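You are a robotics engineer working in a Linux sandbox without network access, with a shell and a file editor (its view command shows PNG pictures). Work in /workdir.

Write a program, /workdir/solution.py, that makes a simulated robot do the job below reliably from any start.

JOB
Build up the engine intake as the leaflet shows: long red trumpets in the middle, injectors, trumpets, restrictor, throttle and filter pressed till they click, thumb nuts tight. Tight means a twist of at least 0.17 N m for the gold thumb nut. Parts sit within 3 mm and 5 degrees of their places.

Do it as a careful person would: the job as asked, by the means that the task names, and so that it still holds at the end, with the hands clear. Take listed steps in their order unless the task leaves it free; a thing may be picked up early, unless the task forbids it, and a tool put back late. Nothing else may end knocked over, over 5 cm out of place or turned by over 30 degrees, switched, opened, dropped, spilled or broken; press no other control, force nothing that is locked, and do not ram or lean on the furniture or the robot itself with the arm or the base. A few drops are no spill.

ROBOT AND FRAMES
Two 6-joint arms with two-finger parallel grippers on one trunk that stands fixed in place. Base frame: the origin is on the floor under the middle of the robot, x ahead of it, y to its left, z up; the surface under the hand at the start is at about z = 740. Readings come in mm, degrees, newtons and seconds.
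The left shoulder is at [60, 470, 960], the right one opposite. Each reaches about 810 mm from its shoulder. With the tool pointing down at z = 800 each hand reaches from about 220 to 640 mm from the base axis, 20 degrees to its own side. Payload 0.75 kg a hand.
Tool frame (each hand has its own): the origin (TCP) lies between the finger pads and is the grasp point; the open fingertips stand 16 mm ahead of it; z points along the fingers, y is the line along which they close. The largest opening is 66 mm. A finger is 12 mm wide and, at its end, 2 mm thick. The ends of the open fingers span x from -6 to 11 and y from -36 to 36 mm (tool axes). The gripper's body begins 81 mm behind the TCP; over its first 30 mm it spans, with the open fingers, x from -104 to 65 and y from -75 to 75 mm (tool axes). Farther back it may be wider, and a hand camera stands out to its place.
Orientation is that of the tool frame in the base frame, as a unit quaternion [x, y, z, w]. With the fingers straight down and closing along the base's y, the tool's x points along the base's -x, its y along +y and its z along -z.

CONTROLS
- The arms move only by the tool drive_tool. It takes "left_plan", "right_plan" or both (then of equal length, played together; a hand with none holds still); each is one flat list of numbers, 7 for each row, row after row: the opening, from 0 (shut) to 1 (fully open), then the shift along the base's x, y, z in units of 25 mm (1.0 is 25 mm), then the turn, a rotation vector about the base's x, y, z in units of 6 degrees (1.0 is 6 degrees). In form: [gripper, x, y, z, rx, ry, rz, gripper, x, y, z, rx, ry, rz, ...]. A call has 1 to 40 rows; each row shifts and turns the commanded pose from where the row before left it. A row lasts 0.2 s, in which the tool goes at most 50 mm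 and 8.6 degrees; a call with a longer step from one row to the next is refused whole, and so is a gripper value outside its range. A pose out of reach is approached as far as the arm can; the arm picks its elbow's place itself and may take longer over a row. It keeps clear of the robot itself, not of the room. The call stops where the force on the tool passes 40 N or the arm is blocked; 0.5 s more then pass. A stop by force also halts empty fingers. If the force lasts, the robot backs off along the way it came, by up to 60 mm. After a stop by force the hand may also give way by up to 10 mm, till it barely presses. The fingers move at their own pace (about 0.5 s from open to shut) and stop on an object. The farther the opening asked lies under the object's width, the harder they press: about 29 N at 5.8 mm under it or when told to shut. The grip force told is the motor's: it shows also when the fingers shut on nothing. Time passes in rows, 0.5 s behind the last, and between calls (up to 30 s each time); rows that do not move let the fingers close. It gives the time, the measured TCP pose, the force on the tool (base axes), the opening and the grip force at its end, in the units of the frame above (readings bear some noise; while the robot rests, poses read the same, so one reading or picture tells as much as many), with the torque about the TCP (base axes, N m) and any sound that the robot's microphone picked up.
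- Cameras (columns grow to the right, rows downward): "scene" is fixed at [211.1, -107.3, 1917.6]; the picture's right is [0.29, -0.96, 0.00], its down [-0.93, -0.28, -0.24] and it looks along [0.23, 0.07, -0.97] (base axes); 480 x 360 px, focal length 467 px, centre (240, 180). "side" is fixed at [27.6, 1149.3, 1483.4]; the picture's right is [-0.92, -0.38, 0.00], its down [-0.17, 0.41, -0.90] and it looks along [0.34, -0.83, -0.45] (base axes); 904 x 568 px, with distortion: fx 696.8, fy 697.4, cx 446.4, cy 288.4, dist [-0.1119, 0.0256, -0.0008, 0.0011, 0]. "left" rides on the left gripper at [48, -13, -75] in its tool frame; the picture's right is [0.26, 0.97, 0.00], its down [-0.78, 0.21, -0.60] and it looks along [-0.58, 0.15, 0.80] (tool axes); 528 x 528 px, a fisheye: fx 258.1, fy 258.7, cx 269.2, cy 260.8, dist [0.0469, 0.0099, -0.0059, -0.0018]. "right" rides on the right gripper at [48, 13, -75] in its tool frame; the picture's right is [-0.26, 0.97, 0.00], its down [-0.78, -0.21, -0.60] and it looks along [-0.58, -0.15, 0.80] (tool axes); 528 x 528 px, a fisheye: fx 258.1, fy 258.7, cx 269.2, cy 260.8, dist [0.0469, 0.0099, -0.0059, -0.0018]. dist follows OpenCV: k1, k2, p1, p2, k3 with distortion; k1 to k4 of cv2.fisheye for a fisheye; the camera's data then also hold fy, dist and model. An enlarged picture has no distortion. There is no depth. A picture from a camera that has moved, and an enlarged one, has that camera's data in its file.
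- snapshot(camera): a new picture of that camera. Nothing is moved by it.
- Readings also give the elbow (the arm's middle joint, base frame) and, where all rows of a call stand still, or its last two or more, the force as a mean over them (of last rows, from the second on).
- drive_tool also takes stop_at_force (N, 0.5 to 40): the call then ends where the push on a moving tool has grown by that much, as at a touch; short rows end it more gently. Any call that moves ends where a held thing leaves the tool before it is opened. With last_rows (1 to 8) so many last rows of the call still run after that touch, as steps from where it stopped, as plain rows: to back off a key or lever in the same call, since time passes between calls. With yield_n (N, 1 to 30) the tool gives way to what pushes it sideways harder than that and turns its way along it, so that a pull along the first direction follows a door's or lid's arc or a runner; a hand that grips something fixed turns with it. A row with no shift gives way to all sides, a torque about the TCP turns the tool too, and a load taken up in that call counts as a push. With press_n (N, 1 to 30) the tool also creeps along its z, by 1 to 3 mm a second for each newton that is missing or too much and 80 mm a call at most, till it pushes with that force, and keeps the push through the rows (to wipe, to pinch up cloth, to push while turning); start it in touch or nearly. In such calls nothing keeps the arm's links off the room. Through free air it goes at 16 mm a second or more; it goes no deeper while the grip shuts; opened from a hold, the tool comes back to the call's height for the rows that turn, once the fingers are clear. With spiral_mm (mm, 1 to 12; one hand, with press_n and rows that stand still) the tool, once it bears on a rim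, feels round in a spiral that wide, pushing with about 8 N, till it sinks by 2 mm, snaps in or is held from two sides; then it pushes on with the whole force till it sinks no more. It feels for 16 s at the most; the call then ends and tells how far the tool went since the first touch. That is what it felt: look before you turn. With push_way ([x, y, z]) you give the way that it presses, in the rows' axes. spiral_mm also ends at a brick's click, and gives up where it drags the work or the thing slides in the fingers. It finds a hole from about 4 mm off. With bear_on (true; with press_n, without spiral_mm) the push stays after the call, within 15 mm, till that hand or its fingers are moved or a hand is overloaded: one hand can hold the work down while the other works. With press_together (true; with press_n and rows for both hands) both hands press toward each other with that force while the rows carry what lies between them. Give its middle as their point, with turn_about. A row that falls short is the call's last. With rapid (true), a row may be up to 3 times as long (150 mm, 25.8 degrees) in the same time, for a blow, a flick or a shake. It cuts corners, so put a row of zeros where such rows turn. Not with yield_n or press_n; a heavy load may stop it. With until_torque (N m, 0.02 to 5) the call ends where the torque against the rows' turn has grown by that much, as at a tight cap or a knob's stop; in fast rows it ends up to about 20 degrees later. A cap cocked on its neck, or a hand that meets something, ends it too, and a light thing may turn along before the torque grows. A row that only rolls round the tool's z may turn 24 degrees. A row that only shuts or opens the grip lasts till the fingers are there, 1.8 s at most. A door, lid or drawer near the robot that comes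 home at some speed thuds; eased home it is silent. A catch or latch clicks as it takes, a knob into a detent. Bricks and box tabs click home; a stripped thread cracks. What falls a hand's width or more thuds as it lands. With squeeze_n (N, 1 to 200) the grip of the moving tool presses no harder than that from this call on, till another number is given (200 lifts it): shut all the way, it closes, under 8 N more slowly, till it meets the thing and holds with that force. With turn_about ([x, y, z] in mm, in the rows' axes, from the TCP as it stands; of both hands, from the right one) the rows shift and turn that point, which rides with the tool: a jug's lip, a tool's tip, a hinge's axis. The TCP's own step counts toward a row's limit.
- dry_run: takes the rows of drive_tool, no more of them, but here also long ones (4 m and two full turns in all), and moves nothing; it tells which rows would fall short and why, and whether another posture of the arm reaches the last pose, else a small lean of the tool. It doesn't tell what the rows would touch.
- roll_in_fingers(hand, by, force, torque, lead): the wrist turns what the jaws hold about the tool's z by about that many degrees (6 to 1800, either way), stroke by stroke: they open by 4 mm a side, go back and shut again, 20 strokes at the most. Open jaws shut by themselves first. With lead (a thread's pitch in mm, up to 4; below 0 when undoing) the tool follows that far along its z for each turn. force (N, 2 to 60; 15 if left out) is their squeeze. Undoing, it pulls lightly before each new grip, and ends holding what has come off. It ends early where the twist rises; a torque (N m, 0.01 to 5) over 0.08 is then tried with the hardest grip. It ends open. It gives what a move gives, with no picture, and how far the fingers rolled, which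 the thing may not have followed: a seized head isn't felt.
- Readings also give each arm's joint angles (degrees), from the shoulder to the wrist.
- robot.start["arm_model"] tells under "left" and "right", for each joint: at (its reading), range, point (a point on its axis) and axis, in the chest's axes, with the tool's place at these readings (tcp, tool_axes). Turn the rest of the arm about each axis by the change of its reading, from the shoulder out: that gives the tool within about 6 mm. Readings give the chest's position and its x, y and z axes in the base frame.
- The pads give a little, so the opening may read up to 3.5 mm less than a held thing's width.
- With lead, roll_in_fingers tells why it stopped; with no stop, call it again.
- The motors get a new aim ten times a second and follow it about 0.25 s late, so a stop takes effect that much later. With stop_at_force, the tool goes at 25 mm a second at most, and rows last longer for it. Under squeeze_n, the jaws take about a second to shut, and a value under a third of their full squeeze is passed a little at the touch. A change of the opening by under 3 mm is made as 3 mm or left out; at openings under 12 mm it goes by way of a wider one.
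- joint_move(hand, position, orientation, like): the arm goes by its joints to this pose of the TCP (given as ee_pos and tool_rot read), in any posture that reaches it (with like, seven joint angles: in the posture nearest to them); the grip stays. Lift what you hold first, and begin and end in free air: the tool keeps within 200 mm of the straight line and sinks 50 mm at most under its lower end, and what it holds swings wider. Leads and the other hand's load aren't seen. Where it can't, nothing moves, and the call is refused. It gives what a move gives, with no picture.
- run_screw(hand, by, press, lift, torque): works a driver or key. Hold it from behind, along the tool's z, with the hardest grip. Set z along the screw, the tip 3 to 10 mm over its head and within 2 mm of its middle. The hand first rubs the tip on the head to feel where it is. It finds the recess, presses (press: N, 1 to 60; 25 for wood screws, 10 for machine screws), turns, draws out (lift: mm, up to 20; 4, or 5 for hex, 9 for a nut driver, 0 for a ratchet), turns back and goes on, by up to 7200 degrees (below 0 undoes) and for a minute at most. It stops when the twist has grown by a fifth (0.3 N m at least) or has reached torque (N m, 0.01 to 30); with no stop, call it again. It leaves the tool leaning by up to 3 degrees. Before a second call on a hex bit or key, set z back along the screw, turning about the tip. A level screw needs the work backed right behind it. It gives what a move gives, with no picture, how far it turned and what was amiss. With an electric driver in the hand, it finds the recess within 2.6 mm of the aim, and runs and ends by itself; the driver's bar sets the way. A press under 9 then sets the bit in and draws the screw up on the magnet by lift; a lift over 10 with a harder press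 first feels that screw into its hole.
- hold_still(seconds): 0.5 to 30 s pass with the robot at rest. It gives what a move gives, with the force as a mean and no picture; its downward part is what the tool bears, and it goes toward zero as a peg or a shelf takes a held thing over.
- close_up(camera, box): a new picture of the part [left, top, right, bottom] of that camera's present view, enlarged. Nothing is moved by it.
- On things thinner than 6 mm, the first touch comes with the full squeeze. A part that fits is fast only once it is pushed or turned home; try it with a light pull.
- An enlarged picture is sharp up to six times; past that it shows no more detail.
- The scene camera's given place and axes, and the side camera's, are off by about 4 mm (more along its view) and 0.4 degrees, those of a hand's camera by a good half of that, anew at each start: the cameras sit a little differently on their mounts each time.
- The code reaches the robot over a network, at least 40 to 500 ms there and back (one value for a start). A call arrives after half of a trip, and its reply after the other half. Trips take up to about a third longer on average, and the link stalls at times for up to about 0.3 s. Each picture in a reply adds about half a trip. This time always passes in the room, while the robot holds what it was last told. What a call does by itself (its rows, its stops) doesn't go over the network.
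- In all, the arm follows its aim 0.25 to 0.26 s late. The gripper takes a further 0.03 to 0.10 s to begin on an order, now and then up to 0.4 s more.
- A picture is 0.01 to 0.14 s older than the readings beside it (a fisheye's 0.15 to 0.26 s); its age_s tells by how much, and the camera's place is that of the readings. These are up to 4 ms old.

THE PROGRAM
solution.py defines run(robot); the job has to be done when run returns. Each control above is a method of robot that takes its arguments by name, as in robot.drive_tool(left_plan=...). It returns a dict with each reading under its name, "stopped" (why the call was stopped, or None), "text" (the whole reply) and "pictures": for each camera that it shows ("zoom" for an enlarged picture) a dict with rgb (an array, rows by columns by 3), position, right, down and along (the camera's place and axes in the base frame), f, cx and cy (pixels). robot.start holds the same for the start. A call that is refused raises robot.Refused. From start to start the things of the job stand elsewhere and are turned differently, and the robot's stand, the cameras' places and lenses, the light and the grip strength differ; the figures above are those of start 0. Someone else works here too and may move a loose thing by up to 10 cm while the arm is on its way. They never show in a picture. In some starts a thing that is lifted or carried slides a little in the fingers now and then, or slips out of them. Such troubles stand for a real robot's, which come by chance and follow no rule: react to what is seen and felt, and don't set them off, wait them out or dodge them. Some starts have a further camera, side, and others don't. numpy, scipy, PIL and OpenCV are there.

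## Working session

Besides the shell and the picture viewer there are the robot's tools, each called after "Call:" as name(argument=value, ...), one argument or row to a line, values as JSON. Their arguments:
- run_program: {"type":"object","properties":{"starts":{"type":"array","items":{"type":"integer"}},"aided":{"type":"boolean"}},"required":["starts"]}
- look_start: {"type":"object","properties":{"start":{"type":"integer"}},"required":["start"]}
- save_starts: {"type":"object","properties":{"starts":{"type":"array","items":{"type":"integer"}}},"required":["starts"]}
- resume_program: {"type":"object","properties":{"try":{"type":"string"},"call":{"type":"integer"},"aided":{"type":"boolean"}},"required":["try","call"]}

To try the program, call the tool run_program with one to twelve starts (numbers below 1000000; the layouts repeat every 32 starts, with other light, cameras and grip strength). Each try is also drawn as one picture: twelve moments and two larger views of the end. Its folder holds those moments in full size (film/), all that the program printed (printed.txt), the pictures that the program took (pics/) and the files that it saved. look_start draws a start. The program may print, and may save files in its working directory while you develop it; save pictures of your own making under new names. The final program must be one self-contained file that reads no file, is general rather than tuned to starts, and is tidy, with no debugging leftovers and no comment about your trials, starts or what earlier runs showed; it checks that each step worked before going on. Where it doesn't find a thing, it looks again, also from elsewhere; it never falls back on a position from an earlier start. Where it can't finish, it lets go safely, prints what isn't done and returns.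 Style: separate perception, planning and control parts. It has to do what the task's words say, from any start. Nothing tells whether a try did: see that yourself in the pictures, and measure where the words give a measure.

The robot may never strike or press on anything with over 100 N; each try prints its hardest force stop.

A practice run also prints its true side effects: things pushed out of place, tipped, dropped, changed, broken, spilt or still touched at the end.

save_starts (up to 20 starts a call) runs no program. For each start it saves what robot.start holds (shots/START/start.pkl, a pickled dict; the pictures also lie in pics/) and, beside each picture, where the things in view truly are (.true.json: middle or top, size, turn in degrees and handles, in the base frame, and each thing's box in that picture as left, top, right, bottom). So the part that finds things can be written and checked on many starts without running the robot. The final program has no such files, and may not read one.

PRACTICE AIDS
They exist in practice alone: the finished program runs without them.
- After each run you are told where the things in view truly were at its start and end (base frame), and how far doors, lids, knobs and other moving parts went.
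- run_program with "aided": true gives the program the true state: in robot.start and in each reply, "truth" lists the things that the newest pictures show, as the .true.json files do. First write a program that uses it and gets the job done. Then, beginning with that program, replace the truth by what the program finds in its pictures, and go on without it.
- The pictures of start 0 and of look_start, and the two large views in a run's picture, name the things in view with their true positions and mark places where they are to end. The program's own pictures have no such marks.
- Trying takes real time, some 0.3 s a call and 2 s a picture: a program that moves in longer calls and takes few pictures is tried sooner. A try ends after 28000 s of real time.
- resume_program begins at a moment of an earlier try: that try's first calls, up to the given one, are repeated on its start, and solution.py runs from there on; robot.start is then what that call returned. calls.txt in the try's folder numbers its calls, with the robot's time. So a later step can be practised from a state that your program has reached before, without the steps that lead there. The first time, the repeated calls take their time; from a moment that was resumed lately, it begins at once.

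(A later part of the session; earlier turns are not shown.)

```bash
cd /workdir; ls; wc -l src/*.py dev/*.py; cut -c1-220 runs/016_start0/log.txt
```

```text
dev
mk.sh
pics
runs
shots
solution.py
src
src_v1
start0
tmp
    97 src/a_head.py
   162 src/b_solids.py
   115 src/c_things.py
    69 src/cc_robot.py
   226 src/d_vision.py
   116 src/e_survey.py
   236 src/f_plan.py
   196 src/g_arm.py
   163 src/h_job.py
    25 dev/an.py
    27 dev/b1.py
    47 dev/bundle.py
    42 dev/cam.py
    30 dev/e1.py
    18 dev/e2.py
    14 dev/e3.py
    32 dev/e4.py
    25 dev/e5.py
    38 dev/exp_base.py
    24 dev/fl.py
    80 dev/hooks.py
    37 dev/k1.py
    12 dev/k2.py
    34 dev/kin.py
    15 dev/mos.py
    25 dev/p1.py
     9 dev/p2.py
    19 dev/prof.py
    18 dev/s1.py
    11 dev/sh.py
    21 dev/t1.py
    23 dev/t10.py
    34 dev/t11.py
    25 dev/t12.py
    12 dev/t13.py
    24 dev/t2.py
    25 dev/t3.py
    34 dev/t4.py
    11 dev/t5.py
    21 dev/t6.py
    23 dev/t7.py
    12 dev/t8.py
     5 dev/t9.py
    13 dev/vis.py
    19 dev/x1.py
    18 dev/x2.py
    20 dev/x3.py
    19 dev/x4.py
    20 dev/x5.py
    26 dev/xlib.py
  2367 total
 235    0.0 PLAN thumb nut [-78. -70.  78.] 0.9 right lean 25 pick 65 place 71 [333.51 112.76 740.  ]
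 237  416.2   fit thumb_nut sup 0.87 n 223 [-0.62 -0.66 -0.11  0.01 -0.09  8.26] 0.4s
 244  425.8   fit thumb_nut sup 0.78 n 198 [-0.01  2.12  0.26 -0.08  0.12 -0.93] 0.1s
 244  425.8 [{'centre': [326.0, 115.0, 795.0], 'size': [23.0, 23.0, 13.0], 'yaw': -93.0, 'tilt': 0, 'foot_top_z': [789.0, 802.0]}]
 246  429.9   fit thumb_nut sup 0.81 n 198 [ 0.01  0.    0.    0.05  0.02 -0.04] 0.1s
 247  429.9   fit jig sup 0.75 n 653 [ 0.09 -0.11 -0.21  0.01  0.12  0.08] 1.1s
 253  439.9 hover off [ 0.31  0.   16.19  0.73  0.43 15.18] F [-2.5 -1.8  1.7] M [ 0.17 -0.24 -0.13] open 20.5
 256  444.1 low off [-0.74 -0.26  6.63  0.68  0.06 15.29] F [-2.7 -3.7 20.1] M [-0.3   0.45  0.18] open 20.5
 257  446.0 push off [-1.   -0.43  6.92  0.6   0.17 15.35] F [1.9 2.1 5.7] M [ 0.08 -0.43 -0.1 ] open 20.5
 258  446.0   fit thumb_nut sup 0.81 n 198 [-0.09 -0.03 -0.28  0.39 -0.32 -0.23] 0.1s
 258  446.0 seen off [-0.86 -0.45  7.19  0.07  0.02 15.39] F [1.9 2.1 5.7] M [ 0.08 -0.43 -0.1 ] open 20.5
 258  446.0 [{'centre': [477.0, -105.0, 830.0], 'size': [23.0, 23.0, 13.0], 'yaw': -87.0, 'tilt': 0, 'foot_top_z': [824.0, 837.0]}]
 260  448.5 CHECKPOINT nut_on
 261  450.2 turned off [-1.18  0.19  7.08 -0.27 -0.19 -4.98] F [13.3 10.  -1.4] M [-0.1   0.4   0.06] open 20.5
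 262  450.2   fit thumb_nut sup 0.81 n 198 [-0.01 -0.    0.02 -0.09  0.21 -0.03] 0.1s
 262  450.2 seen off [-1.21  0.17  7.07 -0.09 -0.07 -4.91] F [13.3 10.  -1.4] M [-0.1   0.4   0.06] open 20.5
 262  450.2 [{'centre': [477.0, -105.0, 830.0], 'size': [23.0, 23.0, 13.0], 'yaw': -107.0, 'tilt': 0, 'foot_top_z': [824.0, 837.0]}]
 263  452.4 turned off [ -0.61   0.31   6.93  -0.27  -0.15 -24.81] F [-7.  -7.8  4.3] M [ 0.25 -0.03  0.01] open 20.5
 264  452.4   fit thumb_nut sup 0.79 n 198 [-0.    0.   -0.01  0.08  0.23 -0.09] 0.1s
 264  452.4 seen off [ -0.64   0.26   6.94  -0.13   0.07 -24.75] F [-7.  -7.8  4.3] M [ 0.25 -0.03  0.01] open 20.5
 264  452.4 [{'centre': [477.0, -105.0, 830.0], 'size': [23.0, 23.0, 13.0], 'yaw': -127.0, 'tilt': 0, 'foot_top_z': [824.0, 837.0]}]
 265  454.7 turned off [ -0.23   0.77   6.65  -0.19  -0.01 -44.22] F [-7.5 -9.8  4.8] M [ 0.3  -0.22  0.12] open 20.5
 266  454.7   fit thumb_nut sup 0.81 n 198 [-0.02  0.01 -0.05 -0.11 -0.02 -0.16] 0.1s
 266  454.7 seen off [ -0.23   0.78   6.7   -0.21  -0.05 -44.03] F [-7.5 -9.8  4.8] M [ 0.3  -0.22  0.12] open 20.5
 266  454.7 [{'centre': [477.0, -105.0, 830.0], 'size': [23.0, 23.0, 13.0], 'yaw': -146.0, 'tilt': 0, 'foot_top_z': [824.0, 837.0]}]
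 269  460.2 right 0.0 115.84066478549512 -34.15933521450487
 271  464.7   fit thumb_nut sup 0.87 n 222 [ 1.04 -0.9   0.49  0.04 -0.01 -0.13] 0.3s
 271  464.7 NUT [ -0.16  -0.59   7.27  -0.     0.   -43.91] [{'centre': [477.0, -105.0, 830.0], 'size': [23.0, 23.0, 13.0], 'yaw': -146.0, 'tilt': 0, 'foot_top_z': [824.0, 837.0]}]
 278  474.8 at pinch [-80.38 -71.96  92.84] head 115.8 lean -0.3 roll 1.5 F [-14.1 -11.8  -0.3] M [ 0.24 -0.19 -0.02] open 35.3 0.2
 279  476.0 shut pinch [-77.73 -70.89  93.58] head 115.8 lean -0.2 roll 1.0 F [-10.7 -10.4   0.4] M [ 0.36 -0.46  0.05] open 21.7 28.8
 280  481.3 turned pinch [-79.89 -69.24  93.26] head -33.6 lean -0.1 roll 0.6 F [17.8 16.2 -5.2] M [-0.09  0.06  0.02] open 20.5 28.9
 283  489.7 back pinch [-79.14 -72.27  95.37] head 115.6 lean -0.4 roll 0.1 F [17.2 15.3 -3.1] M [-0.16  0.31 -0.01] open 36.3 0.2
 284  489.7   fit thumb_nut sup 0.85 n 218 [-0.11  0.01 -0.36  0.05 -0.08  3.18] 0.3s
 284  489.7 NUT [ -0.23  -0.51   6.91  -0.1    0.02 -40.74] [{'centre': [477.0, -105.0, 830.0], 'size': [23.0, 23.0, 13.0], 'yaw': 77.0, 'tilt': 0, 'foot_top_z': [823.0, 836.0]}]
 285  491.8 at pinch [-78.37 -70.01  94.54] head 115.6 lean -0.1 roll 0.0 F [-14.3 -11.9   0.1] M [ 0.17 -0.27  0.  ] open 36.3 0.1
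 286  493.1 shut pinch [-78.18 -69.89  94.64] head 115.9 lean 0.0 roll 0.1 F [-9.1 -8.7  0.7] M [ 0.15 -0.19 -0.04] open 21.7 28.2
 287  498.3 turned pinch [-77.34 -70.99  94.55] head -34.0 lean 0.3 roll 0.5 F [12.3 11.8 -4.4] M [0.15 0.02 0.  ] open 21.7 29.3
 290  506.7 back pinch [-80.31 -71.2   96.35] head 115.9 lean 0.1 roll 0.2 F [-0.4 -1.3 -4.8] M [ 0.29 -0.18 -0.04] open 35.6 0.0
 291  506.7   fit thumb_nut sup 0.84 n 219 [ 0.19 -0.09 -0.55 -0.06  0.03 -8.84] 0.3s
 291  506.7 NUT [ -0.15  -0.7    6.36  -0.04   0.03 -49.58] [{'centre': [477.0, -105.0, 829.0], 'size': [23.0, 23.0, 13.0], 'yaw': -72.0, 'tilt': 0, 'foot_top_z': [823.0, 836.0]}]
 293  510.2 at pinch [-78.05 -70.49  93.88] head 115.9 lean 0.1 roll 0.4 F [-8.4 -8.6  0. ] M [ 0.18 -0.33  0.  ] open 35.6 0.0
 294  511.4 shut pinch [-77.63 -70.38  93.86] head 115.8 lean 0.1 roll 0.2 F [-4.7 -4.1 -0.2] M [-0.04  0.08  0.  ] open 21.7 29.2
 295  516.6 turned pinch [-77.85 -70.31  93.63] head -33.8 lean 0.1 roll 0.8 F [19.1 17.4 -7.7] M [ 0.06 -0.11  0.04] open 21.7 28.6
 298  525.1 back pinch [-79.8  -74.04  95.49] head 115.9 lean -0.3 roll 0.3 F [ 0.7 -0.3 -5.2] M [ 0.15 -0.3   0.02] open 35.6 0.1
 299  525.1   fit thumb_nut sup 0.84 n 219 [-0.14  0.07 -0.18  0.05 -0.04  8.22] 0.3s
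 299  525.1 NUT [ -0.19  -0.55   6.18  -0.11   0.03 -41.36] [{'centre': [477.0, -105.0, 829.0], 'size': [23.0, 23.0, 13.0], 'yaw': 136.0, 'tilt': 0, 'foot_top_z': [822.0, 835.0]}]
 302  529.6 at pinch [-77.49 -70.36  94.59] head 115.9 lean -0.3 roll 0.3 F [-13.3 -11.4  -0.6] M [ 0.3  -0.19  0.  ] open 35.6 0.1
 303  530.8 shut pinch [-77.5  -70.36  94.59] head 115.8 lean -0.3 roll 0.3 F [-14.6 -13.3   0.2] M [ 0.31 -0.27 -0.01] open 20.5 29.2
 304  536.2 turned pinch [-78.24 -70.63  94.47] head -33.7 lean 0.3 roll 0.4 F [ 4.6  4.5 -9.3] M [ 0.1  -0.36  0.  ] open 20.5 28.6
 307  544.6 back pinch [-79.6  -70.48  95.54] head 115.9 lean 0.1 roll 0.2 F [13.  12.4 -3. ] M [ 0.05 -0.13  0.  ] open 36.3 0.1
 308  544.6   fit thumb_nut sup 0.85 n 218 [ 0.07  0.26 -0.46 -0.01  0.02 -8.46] 0.3s
 308  544.6 NUT [  0.04  -0.4    5.71  -0.08   0.02 -49.82] [{'centre': [477.0, -105.0, 828.0], 'size': [23.0, 23.0, 13.0], 'yaw': -12.0, 'tilt': 0, 'foot_top_z': [822.0, 835.0]}]
 309  546.7 at pinch [-78.14 -70.16  93.61] head 116.0 lean 0.1 roll -0.2 F [-10.6  -8.6   1.4] M [-0.09  0.19 -0.04] open 36.3 0.0
 310  548.0 shut pinch [-77.84 -69.96  93.51] head 116.0 lean 0.1 roll -0.2 F [-14.4 -12.5   0.6] M [ 0.21 -0.24  0.  ] open 21.7 29.3
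 311  553.3 turned pinch [-77.32 -70.56  93.24] head -33.7 lean 0.1 roll -0.1 F [17.3 14.4 -4. ] M [-0.09  0.06  0.09] open 21.7 29.2
 314  561.7 back pinch [-78.07 -71.08  94.82] head 115.6 lean -0.0 roll -0.1 F [ 9.1  8.6 -3.5] M [ 0.14 -0.19  0.01] open 35.6 0.2
 315  561.7   fit thumb_nut sup 0.85 n 218 [-0.2  -0.36 -0.24  0.01  0.02 -8.95] 0.3s
 315  561.7 NUT [ -0.37  -0.48   5.48  -0.08   0.01 -58.77] [{'centre': [477.0, -105.0, 828.0], 'size': [23.0, 23.0, 13.0], 'yaw': -161.0, 'tilt': 0, 'foot_top_z': [822.0, 835.0]}]
 319  567.6 at pinch [-78.93 -70.25  94.11] head 116.0 lean -0.1 roll 0.5 F [-7.4 -7.   0.6] M [-0.27  0.18  0.02] open 35.6 0.1
 320  568.9 shut pinch [-77.99 -69.7   94.16] head 116.0 lean -0.0 roll 0.2 F [-2.3 -3.   1.6] M [-0.24  0.23  0.03] open 21.7 29.2
 321  574.2 turned pinch [-77.46 -70.77  94.17] head -34.2 lean 0.2 roll 0.4 F [ 7.4  7.7 -8.3] M [ 0.38 -0.31 -0.01] open 21.7 29.2
 324  582.3 back pinch [-78.67 -71.2   96.64] head 115.9 lean -0.1 roll 0.0 F [ 5.2  4.2 -3.4] M [ 0.1  -0.23 -0.01] open 35.6 0.1
```

```bash
cd /workdir; cat src/a_head.py src/b_solids.py src/c_things.py
```

```text
"""Builds up the engine intake on its jig with two soft arms.

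The file has five parts: geometry, the shapes of the things, perception, planning and
control; the job itself comes last. Lengths are in mm and angles in radians unless a name
says otherwise. A pose is a 4 x 4 matrix.
"""
import itertools

import cv2
import numpy as np
from scipy.spatial import ConvexHull
from scipy.spatial.transform import Rotation

# ======================================================================================
# Geometry
# ======================================================================================
DEG = np.pi / 180
UP = np.array([0.0, 0.0, 1.0])


def rot_y(a):
    c, s = np.cos(a), np.sin(a)
    return np.array([[c, 0, s], [0, 1, 0], [-s, 0, c]])


def rot_z(a):
    c, s = np.cos(a), np.sin(a)
    return np.array([[c, -s, 0], [s, c, 0], [0, 0, 1]])


def rot_of(vector):
    return cv2.Rodrigues(np.asarray(vector, float))[0]


def rotvec(R):
    return Rotation.from_matrix(R).as_rotvec()


def pose(R=np.eye(3), p=(0, 0, 0)):
    T = np.eye(4)
    T[:3, :3], T[:3, 3] = R, p
    return T


def upright(x, y, z, yaw=0.0):
    return pose(rot_z(yaw), (x, y, z))


def inv(T):
    return pose(T[:3, :3].T, -T[:3, :3].T @ T[:3, 3])


def apply(T, points):
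    return np.asarray(points, float) @ T[:3, :3].T + T[:3, 3]


def shifted(T, by):
    return pose(T[:3, :3], T[:3, 3] + by)


def nudge(twist):
    """The pose of a small shift (first three numbers) and turn (last three)."""
    return pose(rot_of(twist[3:]), twist[:3])


def twist_of(T):
    return np.r_[T[:3, 3], rotvec(T[:3, :3])]


def yaw_of(T):
    return np.arctan2(T[1, 0] - T[0, 1], T[0, 0] + T[1, 1])


def tilt_of(T):
    return np.arccos(np.clip(T[2, 2], -1, 1))


def wrap(angle, period=2 * np.pi):
    return (angle + period / 2) % period - period / 2


def length(v):
    return np.linalg.norm(v, axis=-1)


def spread(shift, turn_deg):
    """Six standard deviations from those of a shift (mm) and of a turn (degrees)."""
    return np.r_[np.broadcast_to(shift, 3), np.broadcast_to(turn_deg, 3) * DEG]




def between(A, B, step, turn_step=7.5 * DEG):
    """Evenly spaced poses on the straight way from A to B, without A."""
    shift, turn = B[:3, 3] - A[:3, 3], rotvec(B[:3, :3] @ A[:3, :3].T)
    count = int(max(length(shift) / step, length(turn) / turn_step)) + 1
    return [pose(rot_of(turn * t) @ A[:3, :3], A[:3, 3] + shift * t) for t in np.arange(1, count + 1) / count]
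# ======================================================================================
# Shapes
# ======================================================================================
def line_samples(a, b, step):
    a, b = np.asarray(a, float), np.asarray(b, float)
    n = max(1, int(length(b - a) / step))
    t = (np.arange(n) + 0.5) / n
    return a + t[:, None] * (b - a), np.tile((b - a) / length(b - a), (n, 1))


def ring_samples(x, y, z, radius, step):
    n = max(12, int(2 * np.pi * radius / step))
    a = np.arange(n) * 2 * np.pi / n
    return (np.c_[x + radius * np.cos(a), y + radius * np.sin(a), np.full(n, z)],
            np.c_[-np.sin(a), np.cos(a), np.zeros(n)])


class Round:
    """A turned solid. Its outer wall and its bore are lists of (radius, height) going up;
    rings are its circular edges that show well."""

    def __init__(self, wall, bore=None, rings=(), at=(0, 0), outline=True):
        self.wall = np.array(wall, float)
        self.bore = None if bore is None else np.array(bore, float)
        self.rings, self.at, self.outline = rings, np.array(at, float), outline
        reach = self.wall[:, 0].max()
        self.low = np.r_[self.at - reach, self.wall[0, 1]]
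        self.high = np.r_[self.at + reach, self.wall[-1, 1]]

    def distance(self, P):
        """Roughly how far points lie outside the solid (negative inside)."""
        r, z = length(P[..., :2] - self.at), P[..., 2]
        side = r - np.interp(z, self.wall[:, 1], self.wall[:, 0])
        if self.bore is not None:
            side = np.maximum(side, np.interp(z, self.bore[:, 1], self.bore[:, 0]) - r)
        return box_distance(side, np.maximum(self.low[2] - z, z - self.high[2]))

    def edges(self, eye, step):
        found = [ring_samples(*self.at, z, r, step) for r, z in self.rings]
        away = eye[:2] - self.at
        for (r0, z0), (r1, z1) in zip(self.wall, self.wall[1:]) if self.outline else ():
            if z1 - z0 < 2:
                continue
            graze = (r0 + (r1 - r0) * (eye[2] - z0) / (z1 - z0)) / max(length(away), 1e-6)
            for sign in (-1, 1) if abs(graze) < 0.95 else ():
                a = np.arctan2(away[1], away[0]) + sign * np.arccos(graze)
                out = np.array([np.cos(a), np.sin(a)])
                found.append(line_samples([*(self.at + r0 * out), z0], [*(self.at + r1 * out), z1], step))
        return found


class Knurl(Round):
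    """A round solid with a hole and a fluted rim; the flutes show only in a fine picture."""

    def __init__(self, radius, depth, flutes, hole, z0, z1):
        super().__init__(cylinder(radius, z0, z1), cylinder(hole, z0, z1), [(hole, z1)], outline=False)
        self.radius, self.depth, self.flutes = radius, depth, flutes

    def distance(self, P):
        return super().distance(P) + self.depth * (length(P[..., :2]) > self.radius / 2)

    def edges(self, eye, step):
        depth, count = (self.depth, 7 * self.flutes) if step < 1.4 else (0.0, int(2 * np.pi * self.radius / step))
        a = np.linspace(0, 2 * np.pi, count, endpoint=False)
        rim = lambda a: (self.radius + depth * np.cos(self.flutes * a))[:, None] * np.c_[np.cos(a), np.sin(a)]
        along = np.c_[rim(a + 1e-3) - rim(a), np.zeros(len(a))]
        return super().edges(eye, step) + [(np.c_[rim(a), np.full(len(a), z)], along / length(along)[:, None])
                                           for z in self.wall[:, 1]]


class Slab:
    """A prism over a convex outline (counter-clockwise), with round holes (x, y, radius).
    levels are the heights at which the outline shows as an edge."""

    def __init__(self, outline, z0, z1, holes=(), levels=None, sparse=1.0):
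        self.outline, self.holes, self.sparse = np.array(outline, float), holes, sparse
        self.levels = (z1,) if levels is None else levels
        along = np.roll(self.outline, -1, 0) - self.outline
        self.normals = np.c_[along[:, 1], -along[:, 0]] / length(along)[:, None]
        self.offsets = (self.normals * self.outline).sum(1)
        self.low, self.high = np.r_[self.outline.min(0), z0], np.r_[self.outline.max(0), z1]

    def distance(self, P):
        side = (P[..., :2] @ self.normals.T - self.offsets).max(-1)
        for x, y, r in self.holes:
            side = np.maximum(side, r - length(P[..., :2] - (x, y)))
        return box_distance(side, np.maximum(self.low[2] - P[..., 2], P[..., 2] - self.high[2]))

    def edges(self, eye, step):
        found = [ring_samples(x, y, self.high[2], r, step) for x, y, r in self.holes]
        for z in self.levels:
            for a, b in zip(self.outline, np.roll(self.outline, -1, 0)):
                found.append(line_samples([*a, z], [*b, z], step * self.sparse))
        return found


class Hull:
    """The convex hull of corners; lines are the pairs of corners that show as edges."""

    def __init__(self, corners, lines=(), sparse=1.0):
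        self.corners, self.lines, self.sparse = np.array(corners, float), lines, sparse
        self.planes = np.unique(ConvexHull(self.corners).equations.round(6), axis=0)
        self.low, self.high = self.corners.min(0), self.corners.max(0)

    def distance(self, P):
        return (P @ self.planes[:, :3].T + self.planes[:, 3]).max(-1)

    def edges(self, eye, step):
        return [line_samples(self.corners[a], self.corners[b], step * self.sparse) for a, b in self.lines]


class Laid:
    """A solid at a pose of its own within a thing."""

    def __init__(self, solid, T):
        self.solid, self.T = solid, T
        corners = apply(T, [solid.low, solid.high])
        self.low, self.high = corners.min(0), corners.max(0)

    def distance(self, P):
        return self.solid.distance(apply(inv(self.T), P))

    def edges(self, eye, step):
        return [(apply(self.T, points), tangents @ self.T[:3, :3].T)
                for points, tangents in self.solid.edges(apply(inv(self.T), eye), step)]


def box_distance(a, b):
    return np.hypot(np.maximum(a, 0), np.maximum(b, 0)) + np.minimum(np.maximum(a, b), 0)


def rectangle(x0, x1, y0, y1):
    return [(x0, y0), (x1, y0), (x1, y1), (x0, y1)]


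def clipped(half_x, half_y, cut_x, cut_y):
    """A rectangle about the origin with its corners cut off."""
    half = [(half_x, cut_y - half_y), (half_x, half_y - cut_y), (half_x - cut_x, half_y), (cut_x - half_x, half_y)]
    return half + [(-x, -y) for x, y in half]


def cylinder(radius, z0, z1):
    return [(radius, z0), (radius, z1)]


class Body:
    """Solids at a pose."""

    def __init__(self, solids, T):
        self.solids, self.T = solids, T

    def distance(self, points, within):
        """How far points lie outside the body; `within` for all that lie farther."""
        P = apply(inv(self.T), points)
        least = np.full(P.shape[:-1], float(within))
        for solid in self.solids:
            near = ((P > solid.low - within) & (P < solid.high + within)).all(-1)
            if near.any():
                least[near] = np.minimum(least[near], solid.distance(P[near]))
        return least




class Kind:
    """What is known about a sort of thing. Its frame lies in the middle of its foot, turned as it
    is on the finished intake. period is the turn after which it looks the same (0 if round);
    face is the height of the edges that show best from above; paint, if it has a colour, is the
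    range of its hue (degrees) and its least saturation."""

    def __init__(self, name, solids, count, face, paint=None, period=0.0):
        self.name, self.solids, self.count = name, solids, count
        self.face, self.paint, self.period = face, paint, period
        self.low = np.min([s.low for s in solids], 0)
        self.high = np.max([s.high for s in solids], 0)
        self.height = self.high[2]


def board(half_width, run, rise):
    corners = [(x, y, z) for x, z in ((0, 2), (run, rise), (run, 0)) for y in (-half_width, half_width)]
    return Hull(corners, [(0, 1), (0, 2), (1, 3), (2, 3)], sparse=2)


def trumpet(height):
    wall = [(18.3, 0), (18.3, 7.5), (21, 7.5), (21, 10.5), (19, 12.5), (19, height - 14), (21.5, height - 6),
            (26, height - 2), (26, height)]
    bore = [(16, 0), (16, height - 14), (19.5, height - 4), (23.5, height)]
    return [Round(wall, bore, [(26, height - 0.5), (21, 7.5)])]


TABLE_Z = 740.0
CYLINDERS_Y = (-105, -35, 35, 105)
STUDS_Y = (-70, 70)
FRONT_X = -78.0
PLATE_Z, BOSS_Z, DECK_Z, FRONT_TIP_Z, REAR_TIP_Z = 13.9, 25.9, 55.9, 90.3, 130.3
RACK_SLOTS_Y, RACK_FLOOR_Z = (-82.5, -27.5, 27.5, 82.5), 6.5
THROTTLE_SHAFT = pose(rot_of((np.pi / 2, 0, 0)), (0, 0, 20.4))

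JIG = Kind("jig", [
    Slab(rectangle(-114, 50, -150, 150), 0, 7.4, levels=(), sparse=2),
    Slab(rectangle(-112.8, -99.2, -30, 30), 7, 8.2),
    Slab(rectangle(-94, 26, -128, 128), 7.4, PLATE_Z, sparse=2),
    Slab(clipped(44, 148, 5.3, 17.8), 47, DECK_Z, holes=[(0, y, 19) for y in CYLINDERS_Y], sparse=2),
    *[Round(cylinder(23, PLATE_Z, 47), cylinder(19, PLATE_Z, 47), at=(0, y), outline=False) for y in CYLINDERS_Y],
    *[Round([(11, PLATE_Z), (11, BOSS_Z - 1), (10, BOSS_Z)], [(5.3, PLATE_Z), (5.3, BOSS_Z - 0.8), (6, BOSS_Z)],
            [(11, PLATE_Z), (5.3, BOSS_Z - 0.8)], at=(FRONT_X, y)) for y in CYLINDERS_Y],
    *[Round(cylinder(2.85, PLATE_Z, FRONT_TIP_Z), at=(FRONT_X, y)) for y in STUDS_Y],
    *[Round(cylinder(2.85, DECK_Z, REAR_TIP_Z), at=(0, y)) for y in STUDS_Y],
], 1, DECK_Z, period=2 * np.pi)
LEAFLET = Kind("leaflet", [board(210, 149, 259)], 1, 2, period=2 * np.pi)
RACK = Kind("rack", [Slab(rectangle(-20, 20, -105, 105), 0, 17, sparse=1.5)], 1, 17, (20, 50, 0.3), np.pi)
INJECTOR = Kind("injector", [
    Round([(4.2, 0), (4.9, 0.9), (4.9, 11), (7.7, 11), (7.7, 23), (8, 23), (8, 40), (5.6, 44.5), (4.9, 44.5), (4.9, 51.3), (3.4, 52.8)],
          rings=[(4.9, 0.9), (7.7, 11), (8, 23), (4.9, 51.3), (3.4, 52.8)]),
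    Slab(rectangle(-15.4, -6, -6, 6), 29.4, 38, levels=(29.4,)),
    Laid(Slab(rectangle(30.3, 36.7, -4.3, 4.3), 0, 15.4), pose(rot_y(-np.pi / 2))),
], 4, 52.8, (105, 160, 0.5), 2 * np.pi)
PILLAR = Kind("pillar", [
    Round(cylinder(9, 0, 46), [(3.25, 0), (3.25, 45), (4.2, 46)], [(9, 45.3), (3.25, 45), (4.2, 46), (9, 0.7)]),
], 2, 45.3)
RAIL = Kind("fuel rail", [
    Slab(rectangle(-11, 11, -122, 122), 0, 18, holes=[(0, y, 3.5) for y in STUDS_Y], levels=(0, 18)),
    Slab(rectangle(-7, 7, -138, 138), 2, 16, levels=()),
], 1, 18, (250, 300, 0.35), np.pi)
NUT = Kind("thumb nut", [Knurl(11, 0.45, 18, 3.3, 3, 13), Round(cylinder(7, 0, 3), outline=False)], 4, 13, (34, 64, 0.5))
SHORT = Kind("short trumpet", trumpet(36), 2, 36, (195, 240, 0.45))
LONG = Kind("long trumpet", trumpet(50), 2, 50, (-16, 12, 0.6))
COVER = Kind("plenum cover", [
    Slab(clipped(41, 145, 5, 17), 0, 63, holes=[(0, y, 3.5) for y in STUDS_Y], sparse=2),
    Round(cylinder(23, 63, 76), cylinder(18.3, 63, 76), [(23, 76), (18.3, 76), (23, 63)]),
], 1, 63, period=np.pi)
RESTRICTOR = Kind("restrictor", [
    Round([(17.9, 0), (17.9, 10), (21.6, 10), (21.6, 14.8), (18.2, 16.5), (13, 36), (13, 42), (21.6, 47.6), (21.6, 60)],
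          [(14, 0), (10, 40), (18, 50), (18, 59), (19, 60)], [(21.6, 59.4), (19, 60), (21.6, 47.6), (21.6, 11)]),
], 1, 60, (12, 34, 0.7))
THROTTLE = Kind("throttle", [
    Round([(17.9, 0), (17.9, 10), (22.9, 10), (22.9, 29.5), (22, 30.4), (17.9, 30.4), (17.9, 39.3), (17.2, 40)],
          cylinder(14.9, 0, 40), [(17.9, 39.3), (14.9, 39.4), (22.9, 29.5), (22.9, 10.8)]),
    Laid(Round(cylinder(8, 23, 27.1), rings=[(8, 23), (8, 27.1)]), THROTTLE_SHAFT),
    Laid(Round(cylinder(2.4, -25, 23), rings=[(2.4, -25)]), THROTTLE_SHAFT),
], 1, 40, period=2 * np.pi)
FILTER = Kind("air filter", [
    Round([(28, 0), (28, 12), (27, 12), (22.7, 52), (24, 52), (24, 60), (12, 63)], rings=[(28, 0.5), (28, 12), (24, 60)]),
], 1, 60)


class Thing(Body):
    """A thing in the room."""

    def __init__(self, kind, T):
        super().__init__(kind.solids, T)
        self.kind = kind
        self.seat = None


class Seat:
    """Where a part belongs on the jig, and how far above that it first meets what takes it."""

    def __init__(self, kind, x, y, z, depth):
        self.kind, self.T, self.depth = kind, pose(p=(x, y, z)), depth


CLICKING = (INJECTOR, SHORT, LONG, RESTRICTOR, THROTTLE, FILTER)
LEAFLET_STEPS = (
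    ("injectors", [Seat(INJECTOR, FRONT_X, y, 15.5, 10.5) for y in CYLINDERS_Y]),
    ("rail pillars", [Seat(PILLAR, FRONT_X, y, PLATE_Z, FRONT_TIP_Z - PLATE_Z) for y in STUDS_Y]),
    ("fuel rail", [Seat(RAIL, FRONT_X, 0, 60, FRONT_TIP_Z - 60)]),
    ("nuts on the rail", [Seat(NUT, FRONT_X, y, 78, FRONT_TIP_Z - 78) for y in STUDS_Y]),
    ("trumpets", [Seat(LONG if abs(y) < 70 else SHORT, 0, y, 48.4, 7.5) for y in CYLINDERS_Y]),
    ("plenum cover", [Seat(COVER, 0, 0, DECK_Z, REAR_TIP_Z - DECK_Z)]),
    ("nuts on the cover", [Seat(NUT, 0, y, 119, REAR_TIP_Z - 119) for y in STUDS_Y]),
    ("restrictor", [Seat(RESTRICTOR, 0, 0, 122, 10)]),
    ("throttle", [Seat(THROTTLE, 0, 0, 172, 10)]),
    ("air filter", [Seat(FILTER, 0, 0, 202.4, 9.6)]),
)
```

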